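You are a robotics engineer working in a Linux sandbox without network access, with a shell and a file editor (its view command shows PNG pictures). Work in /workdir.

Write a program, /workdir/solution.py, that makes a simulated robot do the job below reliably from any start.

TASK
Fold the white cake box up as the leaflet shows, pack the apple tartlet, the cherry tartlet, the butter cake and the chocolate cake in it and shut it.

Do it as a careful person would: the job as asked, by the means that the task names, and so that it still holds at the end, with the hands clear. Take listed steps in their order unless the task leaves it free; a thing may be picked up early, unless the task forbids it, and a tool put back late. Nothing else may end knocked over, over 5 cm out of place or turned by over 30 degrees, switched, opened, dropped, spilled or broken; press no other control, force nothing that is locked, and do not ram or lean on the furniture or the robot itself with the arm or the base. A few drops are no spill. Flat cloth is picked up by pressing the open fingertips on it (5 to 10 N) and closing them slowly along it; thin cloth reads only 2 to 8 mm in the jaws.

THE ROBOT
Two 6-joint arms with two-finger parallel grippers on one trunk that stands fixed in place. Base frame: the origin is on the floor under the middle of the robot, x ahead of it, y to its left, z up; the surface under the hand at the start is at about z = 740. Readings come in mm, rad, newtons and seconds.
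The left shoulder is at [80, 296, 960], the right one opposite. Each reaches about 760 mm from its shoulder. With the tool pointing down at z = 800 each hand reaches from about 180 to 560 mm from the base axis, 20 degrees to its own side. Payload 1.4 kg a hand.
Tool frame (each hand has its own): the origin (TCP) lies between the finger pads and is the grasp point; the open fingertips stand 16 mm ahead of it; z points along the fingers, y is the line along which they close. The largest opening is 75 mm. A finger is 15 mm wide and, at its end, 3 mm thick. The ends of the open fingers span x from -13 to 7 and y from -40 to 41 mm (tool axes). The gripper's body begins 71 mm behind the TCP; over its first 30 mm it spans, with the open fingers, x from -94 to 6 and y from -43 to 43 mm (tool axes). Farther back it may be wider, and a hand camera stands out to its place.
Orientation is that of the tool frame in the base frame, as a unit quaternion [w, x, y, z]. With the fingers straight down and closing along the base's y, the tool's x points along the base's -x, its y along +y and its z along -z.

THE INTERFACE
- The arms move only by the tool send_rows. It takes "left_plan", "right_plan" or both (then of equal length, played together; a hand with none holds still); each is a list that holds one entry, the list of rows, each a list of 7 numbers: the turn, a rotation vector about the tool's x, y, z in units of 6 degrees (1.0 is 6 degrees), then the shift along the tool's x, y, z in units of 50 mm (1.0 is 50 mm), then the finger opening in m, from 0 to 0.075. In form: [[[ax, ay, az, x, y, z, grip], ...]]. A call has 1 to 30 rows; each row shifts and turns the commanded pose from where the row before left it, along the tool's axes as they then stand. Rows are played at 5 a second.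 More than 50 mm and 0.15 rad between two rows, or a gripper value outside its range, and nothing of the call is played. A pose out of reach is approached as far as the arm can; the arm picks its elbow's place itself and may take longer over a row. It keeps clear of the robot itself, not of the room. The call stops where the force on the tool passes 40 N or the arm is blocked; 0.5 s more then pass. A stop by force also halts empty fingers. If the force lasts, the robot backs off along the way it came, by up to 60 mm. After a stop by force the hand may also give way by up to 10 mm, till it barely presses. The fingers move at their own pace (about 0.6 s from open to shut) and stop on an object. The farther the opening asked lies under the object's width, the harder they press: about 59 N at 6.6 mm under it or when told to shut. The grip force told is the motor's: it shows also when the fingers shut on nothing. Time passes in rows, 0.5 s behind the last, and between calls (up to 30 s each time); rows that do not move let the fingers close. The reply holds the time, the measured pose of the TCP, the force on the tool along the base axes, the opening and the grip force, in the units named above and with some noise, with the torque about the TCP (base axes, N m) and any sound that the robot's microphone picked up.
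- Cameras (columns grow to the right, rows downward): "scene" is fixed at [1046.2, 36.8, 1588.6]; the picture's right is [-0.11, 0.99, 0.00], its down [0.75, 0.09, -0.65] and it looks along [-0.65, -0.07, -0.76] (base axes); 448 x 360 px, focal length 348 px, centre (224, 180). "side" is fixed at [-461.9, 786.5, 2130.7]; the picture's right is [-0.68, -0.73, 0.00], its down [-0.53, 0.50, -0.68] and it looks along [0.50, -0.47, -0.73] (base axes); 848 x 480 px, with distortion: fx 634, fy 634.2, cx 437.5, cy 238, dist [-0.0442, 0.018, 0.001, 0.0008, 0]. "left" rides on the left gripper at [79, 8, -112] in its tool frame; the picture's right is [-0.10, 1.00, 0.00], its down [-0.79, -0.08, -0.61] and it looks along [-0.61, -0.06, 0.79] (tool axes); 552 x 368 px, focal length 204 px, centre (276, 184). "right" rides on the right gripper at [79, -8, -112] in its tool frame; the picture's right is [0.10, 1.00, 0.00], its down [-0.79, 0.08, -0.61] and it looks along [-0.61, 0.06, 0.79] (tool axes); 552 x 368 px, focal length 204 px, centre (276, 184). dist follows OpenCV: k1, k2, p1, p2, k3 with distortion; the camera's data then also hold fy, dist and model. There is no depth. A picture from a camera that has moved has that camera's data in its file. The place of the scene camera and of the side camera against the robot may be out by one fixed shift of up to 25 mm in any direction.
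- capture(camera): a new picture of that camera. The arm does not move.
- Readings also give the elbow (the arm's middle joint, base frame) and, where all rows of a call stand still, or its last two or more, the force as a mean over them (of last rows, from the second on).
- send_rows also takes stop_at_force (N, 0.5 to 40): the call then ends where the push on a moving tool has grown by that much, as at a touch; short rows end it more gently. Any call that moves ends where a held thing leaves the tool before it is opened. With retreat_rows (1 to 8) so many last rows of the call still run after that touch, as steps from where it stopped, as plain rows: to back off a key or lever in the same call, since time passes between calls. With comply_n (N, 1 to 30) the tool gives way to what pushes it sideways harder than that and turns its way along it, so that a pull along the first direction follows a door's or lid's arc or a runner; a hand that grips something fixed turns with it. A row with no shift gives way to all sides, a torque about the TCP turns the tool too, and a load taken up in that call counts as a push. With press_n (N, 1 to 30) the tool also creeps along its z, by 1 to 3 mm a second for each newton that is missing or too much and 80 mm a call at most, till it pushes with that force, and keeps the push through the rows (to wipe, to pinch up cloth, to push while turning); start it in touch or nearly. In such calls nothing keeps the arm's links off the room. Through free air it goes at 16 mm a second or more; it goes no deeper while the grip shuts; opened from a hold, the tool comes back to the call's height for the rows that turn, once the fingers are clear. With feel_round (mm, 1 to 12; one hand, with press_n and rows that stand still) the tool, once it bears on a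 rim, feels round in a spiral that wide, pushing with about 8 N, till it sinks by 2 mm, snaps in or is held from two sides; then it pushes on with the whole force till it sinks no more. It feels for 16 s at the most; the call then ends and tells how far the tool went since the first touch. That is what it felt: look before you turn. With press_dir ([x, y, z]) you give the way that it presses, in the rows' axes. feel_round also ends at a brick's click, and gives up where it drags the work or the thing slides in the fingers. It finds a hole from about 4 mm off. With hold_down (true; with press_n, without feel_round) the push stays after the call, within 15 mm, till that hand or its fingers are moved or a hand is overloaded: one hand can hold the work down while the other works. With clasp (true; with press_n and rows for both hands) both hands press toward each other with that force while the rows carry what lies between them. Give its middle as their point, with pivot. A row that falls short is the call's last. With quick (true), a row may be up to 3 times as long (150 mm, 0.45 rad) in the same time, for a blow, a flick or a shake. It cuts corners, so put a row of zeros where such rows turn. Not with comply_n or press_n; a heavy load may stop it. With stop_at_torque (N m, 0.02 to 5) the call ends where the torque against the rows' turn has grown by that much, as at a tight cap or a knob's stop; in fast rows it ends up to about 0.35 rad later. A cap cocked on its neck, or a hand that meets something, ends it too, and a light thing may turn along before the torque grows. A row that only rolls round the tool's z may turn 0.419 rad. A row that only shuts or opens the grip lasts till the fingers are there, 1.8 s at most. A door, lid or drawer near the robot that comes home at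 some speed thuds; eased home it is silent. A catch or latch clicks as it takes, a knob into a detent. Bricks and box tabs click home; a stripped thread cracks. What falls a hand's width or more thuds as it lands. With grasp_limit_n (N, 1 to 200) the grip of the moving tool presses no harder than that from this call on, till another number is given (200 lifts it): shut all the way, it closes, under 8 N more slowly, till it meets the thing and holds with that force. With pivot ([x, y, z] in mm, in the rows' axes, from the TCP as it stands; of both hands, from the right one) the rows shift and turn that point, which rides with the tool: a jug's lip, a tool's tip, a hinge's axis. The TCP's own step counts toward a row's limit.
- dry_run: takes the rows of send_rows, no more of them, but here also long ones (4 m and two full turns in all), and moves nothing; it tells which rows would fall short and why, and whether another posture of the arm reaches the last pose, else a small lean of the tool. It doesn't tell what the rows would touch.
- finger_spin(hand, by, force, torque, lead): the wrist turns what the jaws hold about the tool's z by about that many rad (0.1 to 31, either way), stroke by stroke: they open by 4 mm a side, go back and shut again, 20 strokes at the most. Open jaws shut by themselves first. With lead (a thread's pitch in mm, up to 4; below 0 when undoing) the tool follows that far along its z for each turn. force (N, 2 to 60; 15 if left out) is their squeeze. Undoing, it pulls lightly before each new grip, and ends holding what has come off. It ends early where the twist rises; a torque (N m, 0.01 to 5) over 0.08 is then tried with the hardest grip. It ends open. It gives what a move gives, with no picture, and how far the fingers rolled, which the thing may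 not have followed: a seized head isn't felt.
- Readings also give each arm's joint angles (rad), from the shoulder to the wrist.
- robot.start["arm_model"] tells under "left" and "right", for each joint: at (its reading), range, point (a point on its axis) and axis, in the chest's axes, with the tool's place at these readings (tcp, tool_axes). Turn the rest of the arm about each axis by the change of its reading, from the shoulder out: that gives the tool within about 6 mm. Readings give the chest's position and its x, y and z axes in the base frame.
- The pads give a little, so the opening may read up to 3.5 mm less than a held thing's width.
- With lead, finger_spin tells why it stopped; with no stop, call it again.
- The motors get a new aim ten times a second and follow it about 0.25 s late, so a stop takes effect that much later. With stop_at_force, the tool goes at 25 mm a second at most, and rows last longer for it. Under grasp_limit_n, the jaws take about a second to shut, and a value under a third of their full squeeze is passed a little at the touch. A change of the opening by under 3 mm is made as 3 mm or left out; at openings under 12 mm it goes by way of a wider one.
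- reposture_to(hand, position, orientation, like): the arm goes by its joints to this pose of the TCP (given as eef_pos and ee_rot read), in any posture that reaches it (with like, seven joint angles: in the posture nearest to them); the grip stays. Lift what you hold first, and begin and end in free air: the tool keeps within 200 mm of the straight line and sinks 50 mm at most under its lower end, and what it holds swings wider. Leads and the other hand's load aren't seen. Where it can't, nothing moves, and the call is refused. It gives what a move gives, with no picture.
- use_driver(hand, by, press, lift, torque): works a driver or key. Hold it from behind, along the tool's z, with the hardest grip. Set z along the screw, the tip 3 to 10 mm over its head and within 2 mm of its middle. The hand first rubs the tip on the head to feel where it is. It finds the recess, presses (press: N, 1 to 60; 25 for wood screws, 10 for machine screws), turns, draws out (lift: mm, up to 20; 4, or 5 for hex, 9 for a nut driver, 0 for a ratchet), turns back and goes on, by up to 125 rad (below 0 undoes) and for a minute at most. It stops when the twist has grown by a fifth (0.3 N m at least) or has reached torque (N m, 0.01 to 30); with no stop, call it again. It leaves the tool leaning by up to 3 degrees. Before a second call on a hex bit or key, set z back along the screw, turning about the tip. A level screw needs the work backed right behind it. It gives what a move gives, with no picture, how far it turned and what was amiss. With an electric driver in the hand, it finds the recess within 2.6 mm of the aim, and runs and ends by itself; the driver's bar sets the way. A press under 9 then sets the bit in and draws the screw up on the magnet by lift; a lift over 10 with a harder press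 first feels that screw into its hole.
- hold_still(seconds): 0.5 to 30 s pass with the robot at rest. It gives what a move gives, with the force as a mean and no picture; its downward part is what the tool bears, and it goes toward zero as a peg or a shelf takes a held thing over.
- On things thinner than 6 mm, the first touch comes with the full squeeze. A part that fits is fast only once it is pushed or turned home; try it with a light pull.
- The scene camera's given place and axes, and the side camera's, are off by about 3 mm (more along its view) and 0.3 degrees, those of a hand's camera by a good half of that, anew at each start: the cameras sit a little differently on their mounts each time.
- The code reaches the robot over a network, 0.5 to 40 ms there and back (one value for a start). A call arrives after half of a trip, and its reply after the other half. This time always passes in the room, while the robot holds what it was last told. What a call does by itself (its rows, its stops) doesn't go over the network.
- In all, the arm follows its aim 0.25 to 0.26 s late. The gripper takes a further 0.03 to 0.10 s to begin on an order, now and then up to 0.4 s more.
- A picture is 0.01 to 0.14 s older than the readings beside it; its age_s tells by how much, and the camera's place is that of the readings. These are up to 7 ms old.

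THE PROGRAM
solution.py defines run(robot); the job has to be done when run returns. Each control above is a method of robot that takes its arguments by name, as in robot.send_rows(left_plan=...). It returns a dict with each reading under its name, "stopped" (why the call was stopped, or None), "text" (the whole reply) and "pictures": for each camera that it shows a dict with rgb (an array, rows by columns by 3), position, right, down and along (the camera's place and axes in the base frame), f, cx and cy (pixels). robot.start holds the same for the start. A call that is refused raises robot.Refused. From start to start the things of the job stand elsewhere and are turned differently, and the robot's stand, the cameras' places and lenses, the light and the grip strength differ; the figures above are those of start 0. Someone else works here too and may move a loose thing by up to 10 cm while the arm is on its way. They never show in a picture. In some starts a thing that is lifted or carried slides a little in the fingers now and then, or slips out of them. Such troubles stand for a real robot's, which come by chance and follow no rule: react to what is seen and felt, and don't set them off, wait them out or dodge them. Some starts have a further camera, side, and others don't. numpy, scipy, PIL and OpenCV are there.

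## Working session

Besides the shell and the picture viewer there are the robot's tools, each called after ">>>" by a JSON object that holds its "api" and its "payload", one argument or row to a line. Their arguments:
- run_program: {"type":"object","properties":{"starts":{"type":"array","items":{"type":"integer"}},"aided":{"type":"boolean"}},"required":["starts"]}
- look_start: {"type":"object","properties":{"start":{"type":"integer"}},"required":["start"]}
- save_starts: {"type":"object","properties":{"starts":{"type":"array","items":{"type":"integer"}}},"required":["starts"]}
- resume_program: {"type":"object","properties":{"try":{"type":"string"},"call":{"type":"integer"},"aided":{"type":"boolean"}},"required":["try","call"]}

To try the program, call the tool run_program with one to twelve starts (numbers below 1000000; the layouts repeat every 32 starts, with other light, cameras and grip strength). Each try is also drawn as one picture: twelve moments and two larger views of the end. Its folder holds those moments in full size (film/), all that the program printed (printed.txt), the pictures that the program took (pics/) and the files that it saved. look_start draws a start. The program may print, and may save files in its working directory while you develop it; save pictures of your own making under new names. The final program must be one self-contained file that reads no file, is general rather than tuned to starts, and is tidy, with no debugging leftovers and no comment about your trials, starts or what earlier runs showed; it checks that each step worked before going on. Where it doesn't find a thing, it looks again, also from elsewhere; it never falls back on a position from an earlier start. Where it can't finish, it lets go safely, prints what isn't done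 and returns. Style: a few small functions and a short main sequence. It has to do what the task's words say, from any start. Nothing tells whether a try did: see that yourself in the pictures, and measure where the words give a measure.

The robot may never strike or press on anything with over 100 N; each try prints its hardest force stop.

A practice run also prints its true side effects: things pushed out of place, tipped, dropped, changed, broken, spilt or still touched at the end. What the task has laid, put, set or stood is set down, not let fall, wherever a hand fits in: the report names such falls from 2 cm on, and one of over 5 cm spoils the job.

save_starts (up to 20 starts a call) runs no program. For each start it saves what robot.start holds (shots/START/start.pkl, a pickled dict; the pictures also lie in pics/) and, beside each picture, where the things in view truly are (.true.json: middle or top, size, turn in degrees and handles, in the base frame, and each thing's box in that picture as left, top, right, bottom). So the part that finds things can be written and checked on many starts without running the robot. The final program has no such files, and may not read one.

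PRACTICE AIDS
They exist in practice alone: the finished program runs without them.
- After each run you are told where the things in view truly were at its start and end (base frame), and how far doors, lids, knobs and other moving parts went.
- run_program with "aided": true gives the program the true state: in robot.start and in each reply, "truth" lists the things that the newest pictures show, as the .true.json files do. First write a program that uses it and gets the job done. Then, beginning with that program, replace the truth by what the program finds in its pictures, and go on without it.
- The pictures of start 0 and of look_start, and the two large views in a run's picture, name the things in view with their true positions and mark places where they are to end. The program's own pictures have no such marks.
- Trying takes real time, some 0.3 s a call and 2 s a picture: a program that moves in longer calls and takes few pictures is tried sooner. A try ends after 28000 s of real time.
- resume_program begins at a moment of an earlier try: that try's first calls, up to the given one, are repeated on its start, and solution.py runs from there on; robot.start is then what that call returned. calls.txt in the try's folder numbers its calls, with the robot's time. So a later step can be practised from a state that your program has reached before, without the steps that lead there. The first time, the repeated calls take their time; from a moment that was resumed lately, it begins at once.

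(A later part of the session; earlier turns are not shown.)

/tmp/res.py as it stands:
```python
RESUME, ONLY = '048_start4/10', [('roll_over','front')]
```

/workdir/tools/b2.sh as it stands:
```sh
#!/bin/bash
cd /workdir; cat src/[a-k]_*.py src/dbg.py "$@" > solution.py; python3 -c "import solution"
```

View /workdir/view/a.png

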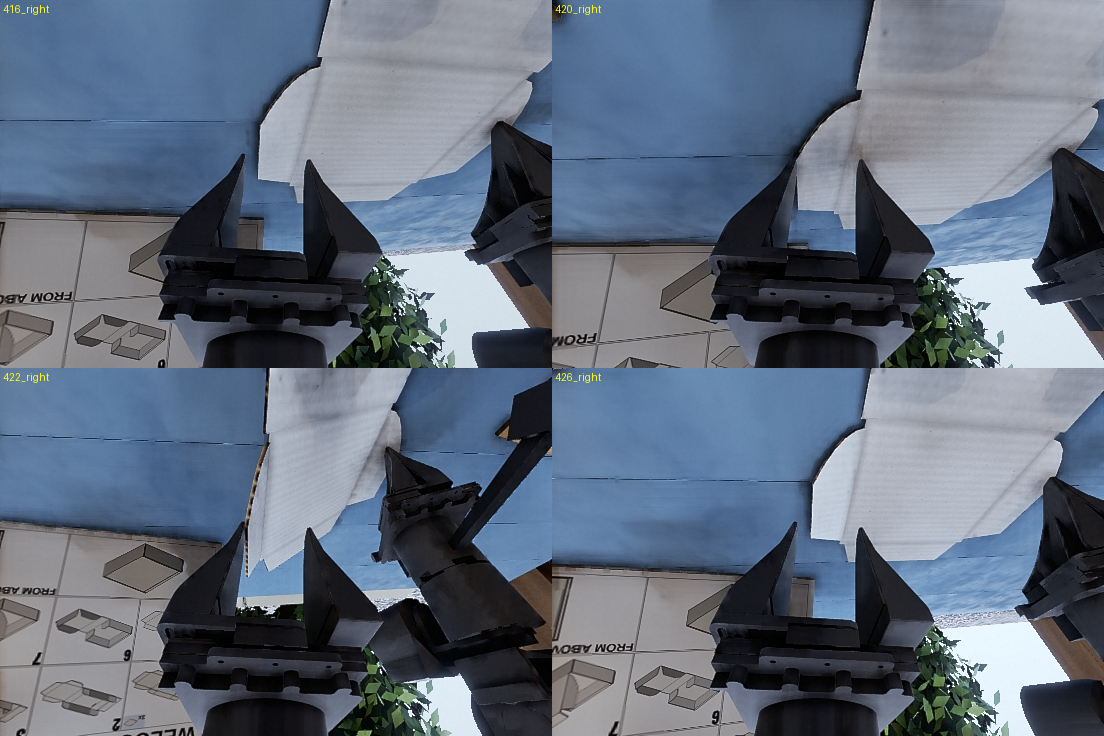

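```bash
cd /workdir && cat tools/ed.py tools/r.sh dev/r.py; cat tools/likeval.py; for d in runs/05[789]_*; do grep -B1 " out off" $d/log.txt | head -1 | grep -oE "(fla|lid):[-0-9~/]*" | tr '\n' ' '; echo -n "| "; done
```

```text
import re
def sub(f, a, b):
    f = '/workdir/src/' + f + '.py'
    s = open(f).read(); assert s.count(a) == 1, (f, s.count(a), a); open(f, 'w').write(s.replace(a, b))
def func(f, name, new, indent=''):
    """Replace a function (or a method, with indent) by new text."""
    f = '/workdir/src/' + f + '.py'
    s = open(f).read()
    m = re.search(rf'^{indent}def {name}\(.*?\n(?=^{indent}def |^\S|\Z)', s, re.S | re.M)
    tail = m[0][len(m[0].rstrip('\n')):]
    open(f, 'w').write(s[:m.start()] + (new.strip('\n') + tail if new else '') + s[m.end():])
#!/bin/bash
# r.sh 046_start20/17 "[('shut','lid')]"
cd /workdir; echo "RESUME, ONLY = '$1', ${2:-None}" > /tmp/res.py; tools/b2.sh /tmp/res.py dev/r.py; grep "SAVED $(basename $1) " runs/$(dirname $1)/log.txt
def run(robot):
    rig = load(robot, RESUME)
    if isinstance(ONLY, list):
        for action, part in ONLY:
            log('STEP', action, part); globals()[action](rig, part); save(rig, action)
    else:
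        work(rig, STEPS[ONLY or 0:])
import os; os.environ['OMP_NUM_THREADS'] = os.environ['OPENBLAS_NUM_THREADS'] = '1'
import sys, pickle, glob; sys.path.insert(0,'/workdir'); sys.path.insert(0,'/tmp')
import numpy as np, cv2, solution as S, old_solution as O
cv2.setNumThreads(0)
from multiprocessing import Pool
def one(f):
    d = pickle.load(open(f, 'rb')); ta = S.true_angles(d['truth'])
    loose = [k for k, v in d['free'].items() if v == 8 and k in ta]
    if not loose: return
    out = []
    for M in (O, S):
        v = M.View(d['pic']); v.pose = d['C']
        a, _ = M.likeliest([v], np.eye(4), {**d['angles'], **ta}, loose)
        out.append(max(abs(a[k] - ta[k]) for k in loose))
    return f[14:], loose, out
if __name__ == '__main__':
    fs = [f for r in sys.argv[1:] for f in sorted(glob.glob(f'/workdir/runs/{r}_start*/look*.pkl'))]
    with Pool(2) as p: rows = [r for r in p.map(one, fs, 20) if r]
    e = np.array([r[2] for r in rows]); print(len(e), 'over 15:', (e > 15).sum(0), 'over 30:', (e > 30).sum(0))
    for r in rows:
        if r[2][1] > 25: print(r[0], [S.short(k) for k in r[1]], np.round(r[2]))
lid:90~1/90 fla:102~2/89 | lid:80~1/78 fla:102~2/121 | | fla:102~2/127 lid:80~1/77 | | fla:102~2/123 lid:81~1/78 | fla:102~2/112 lid:83~1/83 | | | fla:102~2/118 lid:82~1/81 | | | | fla:102~8/121 lid:81~1/77 | | fla:0~8/117 lid:81~1/77 | fla:102~8/89 lid:89~1/90 | fla:102~8/90 lid:88~1/88 | fla:102~8/89 lid:90~1/90 | | fla:102~8/90 lid:89~1/88 | fla:102~8/103 lid:85~1/85 | fla:102~8/108 lid:84~1/84 | fla:102~8/101 lid:82~1/82 | fla:102~8/114 lid:83~1/83 | fla:102~8/94 lid:85~1/83 | | fla:102~8/127 lid:82~1/78 | fla:27~3/37 lid:90~1/86 | fla:102~8/122 lid:82~1/83 | fla:102~8/107 lid:85~1/85 | fla:102~8/90 lid:88~1/88 | fla:35~2/34 lid:88~1/89 | fla:102~8/90 lid:88~1/88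 | fla:102~8/122 lid:81~1/80 | fla:102~8/118 lid:84~1/82 | 
```

```bash
cd /workdir; ls; wc -l src/*.py
```

```text
dev
pics
runs
shots
solution.py
src
start0
tools
view
   128 src/a_geo.py
    74 src/b_box.py
   164 src/c_arm.py
   178 src/d_vis.py
   111 src/dbg.py
   241 src/e_rig.py
   107 src/f_find.py
   251 src/g_plan.py
   280 src/h_fold.py
    98 src/i_pack.py
   124 src/j_shut.py
    61 src/k_main.py
  1817 total
```

```bash
cd /workdir; cat src/h_fold.py
```

```text
# For sides and wings: the points of the edge to take, where to hold for prying and for bending, and places that suit.
FLAPS = {'side': ([(134, y) for y in (0, 30, -30, 55, -55)], [(103, y) for y in (0, -35, 35)],
                  list(itertools.product((-15, -40), (0, -45, 45))), [(400, 0, -90)]),
         'wing': ([(121.5, y) for y in (190, 176, 210)], [(99, 190), (99, 165)],
                  list(itertools.product((-15, -45), (135, 170, 205))), [(345, 0, -90)])}


CHILDREN = {side: [name for name in PANELS if PANELS[name][0] == side] for side in SIDES}


def rubbing(rig, panel, states, roll):
    """Ways for the inner face of one finger to take a point of a panel's edge along through the states."""
    hand, kind = panel.split()
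    width, out = 45, np.cross(Z, PANELS[panel][2])
    frames = [panel_poses(np.eye(4), {**rig.angles, **angles})[panel] for angles in states]
    picks = np.unique(np.linspace(0, len(states) - 1, 2 + len(states) // 15).astype(int))
    scenes = {k: rig.scene([panel] if roll > 10 else PANELS, **states[k]) for k in picks}
    finger = unit(Z + np.tan(np.radians(roll)) * out)
    along = np.array([F[:3, :3] @ out for F in frames])
    past = np.cross(finger, along) @ PANELS[panel][2]
    inward, pushes = -np.where(past[:, None] > 0, along, finger), 5 * np.cross(PANELS[panel][2], along) if roll > 10 else -7 * along
    for (cost, (x, y)), lean, flip in itertools.product(enumerate(FLAPS[kind][0]), (0, -15, 15, -30, 30, -42, 42), (1, -1)):
        R = facing(np.tan(np.radians(roll)) * Z - out, -Z, lean, flip)
        arc = np.array([apply(F, [SIGN[hand] * x, y, -SKIN]) for F in frames])
        first = min((arc[0, 2] - 5 * abs(R[2, 0])) / finger[2], 12)
        overlap = np.interp(np.maximum.accumulate(past), (0, 0.4), (first, 12 - 5 * abs(R[2, 0])))
        tips = arc + overlap[:, None] * inward
        foot, *path = (tool_at(tip, R, TIP - flip * width / 2 * Y) for tip in [[*(tips[0] + 13 * out)[:2], 5 * abs(R[2, 0])], *tips])
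        stations = [(pose(14 * out + 30 * Z) @ path[0], 0, NO_PUSH), (foot, 0, -5 * Z)] + [(path[k], k, pushes[k]) for k in scenes]
        for arm in rig.arms * (rig.inland(apply(rig.box, tips[0] + 13 * out)) > 0):
            yield arm, abs(lean) / 4 + cost, [(rig.box @ T, width, scenes[k], rig.box[:3, :3] @ push) for T, k, push in stations], foot, path, out, along


def engage(rig, option, force, down):
    """Feel for the table beside the panel's edge, and bring the fingertip against the edge. Returns its path, set to the table's height as felt."""
    arm, _, stations, foot, path, out, _ = option
    rig.travel(arm, *stations[0][:2])
    rig.look(arm)
    steer(rig, arm, [(pose(up * Z) @ foot, -press * Z) for up, press in ((18, 0), (9, 0), (4, 0), (1, 1), (0, 3), (0, 5), (0, 5))])
    felt = apply(arm.true(), TIP)[2] - apply(arm.true(arm.aim), TIP)[2]; log('   felt', felt)
    path = [pose(felt * Z) @ T for T in path]
    steer(rig, arm, [(pose(off * out) @ path[0], -inward * out - down * Z) for off, inward in (
        (12, 0), (11, 0), (7, 1), (3, 1.5), *((0, inward) for inward in np.linspace(1.5, force, 4)))]); peek(rig, 'edge', arm)
    return path


def pry(rig, panel):
    """Hold a panel down and tip the rest of the blank up by the opposite edge, so that the panel stays a little raised."""
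    hand, kind = panel.split()
    s, other, (_, spots, _, wishes) = SIGN[hand], f'{OPPOSITE[hand]} {kind}', FLAPS[kind]
    states = [{'roll': -s * by, panel: by} for by in np.r_[0:6:0.75, 6:43:2]]
    option = held_down(rig, 'pry up the ' + panel, lambda: rubbing(rig, other, states, 8), [(s * x, y) for x, y in spots], 26, wishes, states, Y)
    arm, *_, out, along = option
    path = engage(rig, option, 7, 3)
    steer(rig, arm, list(zip(path, 1.2 * np.cross(PANELS[panel][2], -along) - 7 * along))); peek(rig, 'top', arm)
    down = path[:12:-1]
    steer(rig, arm, [(T, -press * out) for T, press in zip(down, np.linspace(6, 2, len(down)))]
          + [(pose(off * out + up * Z) @ path[12], NO_PUSH) for off, up in ((0, -2), (4, -2), (10, -2), (20, -2), (20, 10))])
    let_go(rig); peek(rig, 'pried', arm)
    rig.expect({panel: 5, other: rig.angles.get(other, 0)}, 5)
    inspect(rig, panel)


def bend(rig, panel):
    """Push a raised panel over with a fingertip, well past upright, and let its crease set there."""
    hand, kind = panel.split()
    (_, _, spots, wishes), now, top, force = FLAPS[kind], rig.angles[panel], 156, 4.3
    bends = np.r_[np.arange(now, 40, 2.5), np.arange(top, max(40, now), -4)[::-1]]
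    option = held_down(rig, 'bend the ' + panel, lambda: rubbing(rig, panel, [{panel: a} for a in bends], 25), [(SIGN[hand] * x, y) for x, y in spots], 26, wishes, crease=Y)
    arm, *_, out, along = option
    normal = np.cross(PANELS[panel][2], along)
    ways = normal * np.interp(bends, (65, 90), (1, 1.33))[:, None] - along * np.interp(bends, (9, 65), (1.5, 0))[:, None]
    taut = np.interp(bends, (now, 1 + abs(now) / KEEPS), (np.interp(now, (15, 40), (1, 0.2)), 1))
    path = engage(rig, option, np.interp(now, (10, 30, 50), (5.5, 2.5, 1)), np.interp(now, (8, 14), (2, 0)))
    cuts = np.unique(np.r_[0, np.searchsorted(bends, (60, 90, 115, 133)), len(bends)])
    for start, end in zip(cuts, cuts[1:]):
        # At the end a side's ears come up against the flat walls. That takes more force, but too much would bend them outward.
        jammed = kind == 'side' and end == len(bends)
        force = 6.4 if jammed else force
        for k in (start, end - 1, end - 1):
            steer(rig, arm, list(zip(path[k:end], force * (taut[:, None] * ways)[k:end])))
            lag = arm.lag(rig.box[:3, :3] @ normal[end - 1]); log('   at', bends[end - 1], 'force', force, 'lag', lag)
            force = max(force + 0.6 * lag, 4.3 if bends[end - 1] < 110 else 3.8)
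            if lag < 1.5 or jammed:
                break
    peek(rig, f'bent {force:.1f}', arm)
    rig.wait(6)
    rest = KEEPS * top
    back = np.flatnonzero(bends > rest - 8)[::-2]
    steer(rig, arm, [(path[k], force * ways[k] * max(0, bends[k] - rest) / (top - rest)) for k in back]
          + [(pose(off * out + up * Z) @ path[back[-1]], NO_PUSH) for off, up in ((6, 4), (12, 15), (15, 30), (15, 45))])
    let_go(rig); peek(rig, 'set', arm)
    rig.expect({panel: 85 if kind == 'side' else rest, **dict.fromkeys(CHILDREN.get(panel, ()), -6)}, 8)
    inspect(rig, panel, *CHILDREN.get(panel, ()))


def tuck(rig, ear):
    """Pinch an ear and twist it in, well past square, and let its crease set there."""
    side, s = PANELS[ear][0], SIGN[ear.split()[0]]
    upright = min(rig.angles[side], 90)
    spots = list(itertools.product((0, -60 * s), (-150, -100, -45, 0, 45, 100, 150, 200)))
    now, leans = {**rig.angles, side: min(rig.angles[side], 86)}, [a + b for a in (-90, 90) for b in (0, -10, 10, -20, 20, -30, 30)]
    ways = lambda: ((arm, cost + (156 - top) / 2, *rest) for top in (156, 151, 105)[:2 + (now[ear] < -5)] for ahead in (10, 30, 50)
                    for arm, cost, *rest in pinching(rig, ear, [(112, 102), (109, 115)], leans, sweep({**now, ear: now[ear] + ahead}, {ear: top})))
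    grasp = held_down(rig, 'fold the ' + ear, ways, spots, 14, [(390, 0, -105), (340, 0, -10)])
    arm, first, top = grasp[0], grasp[5][0][ear], grasp[5][-1][ear]
    pinch(rig, grasp)
    follow(rig, grasp, {ear: top}); peek(rig, 'bent', arm)
    rig.wait(6)
    follow(rig, grasp, {ear: max(KEEPS * top, first)})
    release(rig, arm, STRADDLE + max(0, first - KEEPS * top))
    let_go(rig); peek(rig, 'folded', arm)
    rig.expect({ear: KEEPS * top, side: upright}, 2)
    rig.look(arm, (2, 1))


def tip_forward(rig, front):
    """Hold the front wall down and tip the box up by a side, so that the wall stays raised."""
    states = sweep({**rig.angles, front: 0}, {'pitch': 46, front: 46})
    ways = lambda: (way for hand in SIGN for way in pinching(rig, hand + ' side', [(110, 20), (110, 45), (110, 58)], range(-50, 51, 10), states, states[0]))
    grasp = held_down(rig, 'tip the box forward', ways, list(itertools.product((0, -35, 35, -68, 68), (-108,))), 20, [(480, 0, -70), (420, 0, -50), (400, 0, -25)], states)
    arm = grasp[0]
    rig.expect({front: 0}, 2)
    pinch(rig, grasp)
    follow(rig, grasp, {'pitch': 46, front: 46}, push=3 * Z); peek(rig, 'tipped', arm)
    rig.wait(4)
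    follow(rig, grasp, {'pitch': 27, front: 27}, push=Z)
    let_go(rig)
    follow(rig, grasp, {'pitch': 0})
    release(rig, arm); peek(rig, 'down', arm)
    rig.expect({front: 18}, 8)
    inspect(rig, front)


CHAIN = 'front', 'top', 'inner'


def rolling(state, x, R, flip):
    """The back of one finger behind the inner wall's edge, while the other opens to come down outside: pose, push, opening."""
    F, total = panel_poses(np.eye(4), state)['inner'], sum(state.values())
    roll, width = turn(X, np.interp(state['front'], (45, 90), (6, 0))), np.interp(total, (110, 145), (12, 48))
    finger = roll @ unit([0, 0.21, 1])
    inward = F[:3, 1] if np.cross(finger, F[:3, 1])[0] > 0 else -finger
    tip = apply(F, [x, -174.5 if x else -171.5, -SKIN]) + ((17 if x else 14) - 5 * abs(R[2, 0])) * inward
    force = np.interp(total, (45, 103, 115, 190, 195), (2.6, 2.2, 4.6, 5.4, 7))
    return tool_at(tip, roll @ R, TIP + flip * (width / 2 + 2) * Y), force * (F[:3, 2] + np.interp(total, (55, 85), (1, 0)) * F[:3, 1]), width


def straddling(state, x, R, flip):
    """For a wall that has been rolled over before, one finger behind it and the other tilted up to come down on the inner wall: pose, push, opening."""
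    tip, width, tilt = apply(panel_poses(np.eye(4), state)['front'], [x, -113, -SKIN]), state['width'], state['tilt']
    return tool_at(tip, turn(X, tilt) @ R, TIP - flip * width / 2 * Y), 4 * Y - np.interp(tilt, (0, 25), (8, 0)) * Z, width


def closing(rig):
    """Ways to take the front wall over the ears, and then to stand astride it on the floor."""
    now = {name: rig.angles.get(name, 0) for name in CHAIN}
    bent = lambda *least: {name: max(now[name], a) for name, a in zip(CHAIN, least)}
    if now['top'] + now['inner'] < 68:
        hand, states = rolling, sweep(now, bent(min(now['front'] + 18, 90), 7, 6), bent(90, 7, 6), bent(90, 90, 10), bent(90, 90, 25), step=3.5)
    else:
        hand, states = straddling, sweep({**now, 'tilt': 40, 'width': 75}, bent(90), {'width': 52}, {**bent(90, 90, 25), 'tilt': 0, 'width': 40}, step=3.5)
    scenes = {k: rig.scene(('floor', *CHAIN), **states[k]) for k in np.linspace(0, len(states) - 1, 7).astype(int)}
    for x, lean, flip in itertools.product((0, 45, -45), (0, -15, 15, -30, 30), (1, -1)):
        R = facing(Y, -Z, lean, flip)
        rows = [(T, min(1, k / 5) * push, width) for k, state in enumerate(states) for T, push, width in [hand(state, x, R, flip)]]
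        home = tool_at([x, -70.5, 3.5 + 5 * abs(R[2, 0])], R)
        stations = [(pose([0, -14, up]) @ rows[0][0], 0) for up in (42, 0)] + [(rows[k][0], k) for k in scenes] + [(home, len(rows) - 1)]
        for arm in rig.arms:
            yield arm, abs(lean) / 4, [(rig.box @ T, rows[k][2], scenes[k], rig.box[:3, :3] @ rows[k][1]) for T, k in stations], rows, home


def roll_over(rig):
    """Push the front wall up and the inner wall over the ears. Returns the arm, and its pose for standing astride them."""
    spots = list(itertools.product((-40, -20, 0, 20, 40), (20, 42)))
    arm, _, stations, rows, home = held_down(rig, 'roll the front wall over', lambda: closing(rig), spots, 17, [(400, -30, -35), (400, 0, -25)], crease=X)
    rig.travel(arm, *stations[0][:2])
    rig.look(arm); peek(rig, 'behind', arm)
    steer(rig, arm, [(pose([0, y, z]) @ rows[0][0], *rows[0][1:]) for y, z in ((-14, 27), (-14, 12), (-14, 0), (-10, 0), (-5, 0))] + rows); peek(rig, 'rolled', arm)
    rig.expect(dict(zip(CHAIN, (55, 50, 30))), 8)
    return arm, home


def squeeze(rig, arm, home):
    """Slide one finger down the inner wall to the floor, and shut both fingers on the double wall."""
    height = lambda T: (inv(rig.box) @ T - home)[2, 3]
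    top = height(arm.true(arm.aim))
    for force in (9, 14, 18):
        steer(rig, arm, [(pose([0, 13, up]) @ home, [0, 2, -force], 36) for up in (top, top, *np.linspace(top, 0, 12))] + [(pose(13 * Y) @ home, [0, 2, 6 - force], 36)]); peek(rig, 'down', arm)
        if height(arm.true()) < 40:
            steer(rig, arm, [(pose(max(w - 10, 0) / 2 * Y) @ home, [0, 2, -1], w) for w in (32, 28, 24, 20, 16, 12, 8, 4, 0, 0, 0)]); peek(rig, 'squeezed', arm)
        if 5 < arm.width < 11:
            let_go(rig)
            return rig.expect(dict.fromkeys(CHAIN, 90), 1)
        top = np.clip(height(arm.true()), 0, 35)
    raise Trouble('the inner wall does not go down')


def seat(rig, arm, home):
    """Grip the double wall lightly and push down, so that one finger drags the inner wall along, till both tabs have clicked."""
    force = min(24, arm.strength(arm.aim, -Z))
    for up in (8, 8, 12, 8, 12, 8):
        T = pose(up * Z) @ home
        if rig.clicks < 2:
            steer(rig, arm, [(T, NO_PUSH, 13)] * 3, grasp_limit_n=200)
            steer(rig, arm, [(T, -part * force * Z, 0) for part in (0, 0, 0, 0, 0, 0, 0.2, 0.4, 0.6, 0.8, 0.9, 1, 1, 1, 0.7, 0.4, 0.2, 0, 0)], grasp_limit_n=12); peek(rig, 'seated', arm)
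    steer(rig, arm, [(pose(up * Z) @ home, NO_PUSH, w) for up, w in ((8, 13), (8, 18), (10, 24), (25, 24), (40, 24), (55, 24), (68, 24))], grasp_limit_n=200); peek(rig, f'standing {rig.clicks}', arm)


def locking(rig):
    """Ways to set the shut fingertips crosswise on the front wall."""
    scene = rig.scene(DOUBLE)
    for arm, x, lean, flip in itertools.product(rig.arms, (0, 35, -35), range(-30, 31, 10), (1, -1)):
        T = tool_at([x, -68, 50], turn(Y, lean) @ facing(X, -Z, 0, flip))
        force = min(30, arm.strength(arm.joints(rig.box @ T), -Z))
        yield arm, abs(lean) / 3 + abs(x) / 10 + 30 - force, [(rig.box @ pose(up * Z) @ T, 0, scene) for up in (40, 0)], T, force


def lock(rig):
    """Press on top of the front wall, so that its tabs go right home."""
    arm, _, stations, T, force = arrange(rig, 'press the tabs home', lambda least: first(rig.ranked(locking(rig), least=least)), [(400, -30, -45)])
    rig.make_room(rig.other(arm))
    rig.travel(arm, *stations[0][:2])
    rig.look(arm)
    steer(rig, arm, [(pose(up * Z) @ T, NO_PUSH) for up in (30, 20, 12, 6, 2)] + [(T, -part * force * Z) for part in (0.1, 0.25, 0.45, 0.65, 0.85, 1)]); peek(rig, 'pressed', arm)
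    rig.wait(3)
    steer(rig, arm, [(pose(up * Z) @ T, -part * force * Z) for up, part in ((0, 0.6), (0, 0.3), (0, 0), (15, 0), (40, 0))]); peek(rig, f'locked {rig.clicks}', arm)
    rig.look(arm, (2, 1))


def close_front(rig, tabs):
    """Make the front wall double, with both its tabs clicked into their slots."""
    if rig.clicks < 2:
        arm, home = roll_over(rig)
        squeeze(rig, arm, home)
        seat(rig, arm, home)
        if rig.clicks < 2:
            survey(rig, CHAIN)
            if sum(rig.angles[name] for name in CHAIN) < 245:
                raise Trouble('the front wall has sprung open')
        else:
            rig.look(arm, (4, 2))
    rig.expect(dict.fromkeys(CHAIN, 90), 1)
    lock(rig)
    rig.angles[tabs] = rig.clicks


def braced(rig, holds, state):
    """The holds, checked also against where the other hand takes the box."""
    scene = rig.scene(DOUBLE, **state)
    return [(arm, cost, stations + [(*stations[2][:2], scene)], *rest) for arm, cost, stations, *rest in holds]


def fold_flap(rig, flap):
    """One hand tips the box by its front wall so that the other can take the flap by one end, stand the lid up with it, and fold it.
    The wings give way to the fingers then."""
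    tipped = {**rig.angles, 'pitch': 26}
    states = sweep(tipped, {'pitch': 0, 'back': 50}, {'back': 90}, {'back': 55}, {flap: 114, **dict.fromkeys(WINGS, 125)})
    ways = lambda: (way for s in (1, -1) for way in pinching(rig, flap, [(-s * 56, 285)], s * np.arange(40, 111, 10), states, tipped, 60))
    holds = lambda _: braced(rig, pinching(rig, 'front', [(x, 95, 3.5) for x in (0, 55, -55)], range(-45, 46, 15), sweep(rig.angles, tipped)), {'back': 90, 'lid': 10})
    grasp, hold = arrange(rig, 'fold the flap', lambda least: best_pair(rig, ways(), holds, least), [(390, 0, -75), (400, 0, -45), (400, 0, -15)], states)
    arm = grasp[0]
    rig.make_room(arm)
    pinch(rig, hold)
    follow(rig, hold, {'pitch': 28}, push=-1.5 * Z); peek(rig, 'tipped', hold[0])
    carried(rig, hold); log('   carried', rig.place, rig.angles['pitch'])
    pinch(rig, grasp, look=False)
    follow(rig, grasp, {'pitch': 0, 'back': 50}, {'back': 92}, push=2, helper=hold); peek(rig, 'upright', arm)
    rig.wait(6)
    follow(rig, grasp, {'back': 55}, helper=hold)
    follow(rig, grasp, {flap: 114}, push=-1.2); peek(rig, 'bent', arm)
    rig.wait(4)
    follow(rig, grasp, {flap: 65})
    release(rig, arm); peek(rig, 'free', arm)
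    carried(rig, hold)
    release(rig, hold[0])
    rig.expect({'back': 40}, 8)
    survey(rig, ['back', flap])
```

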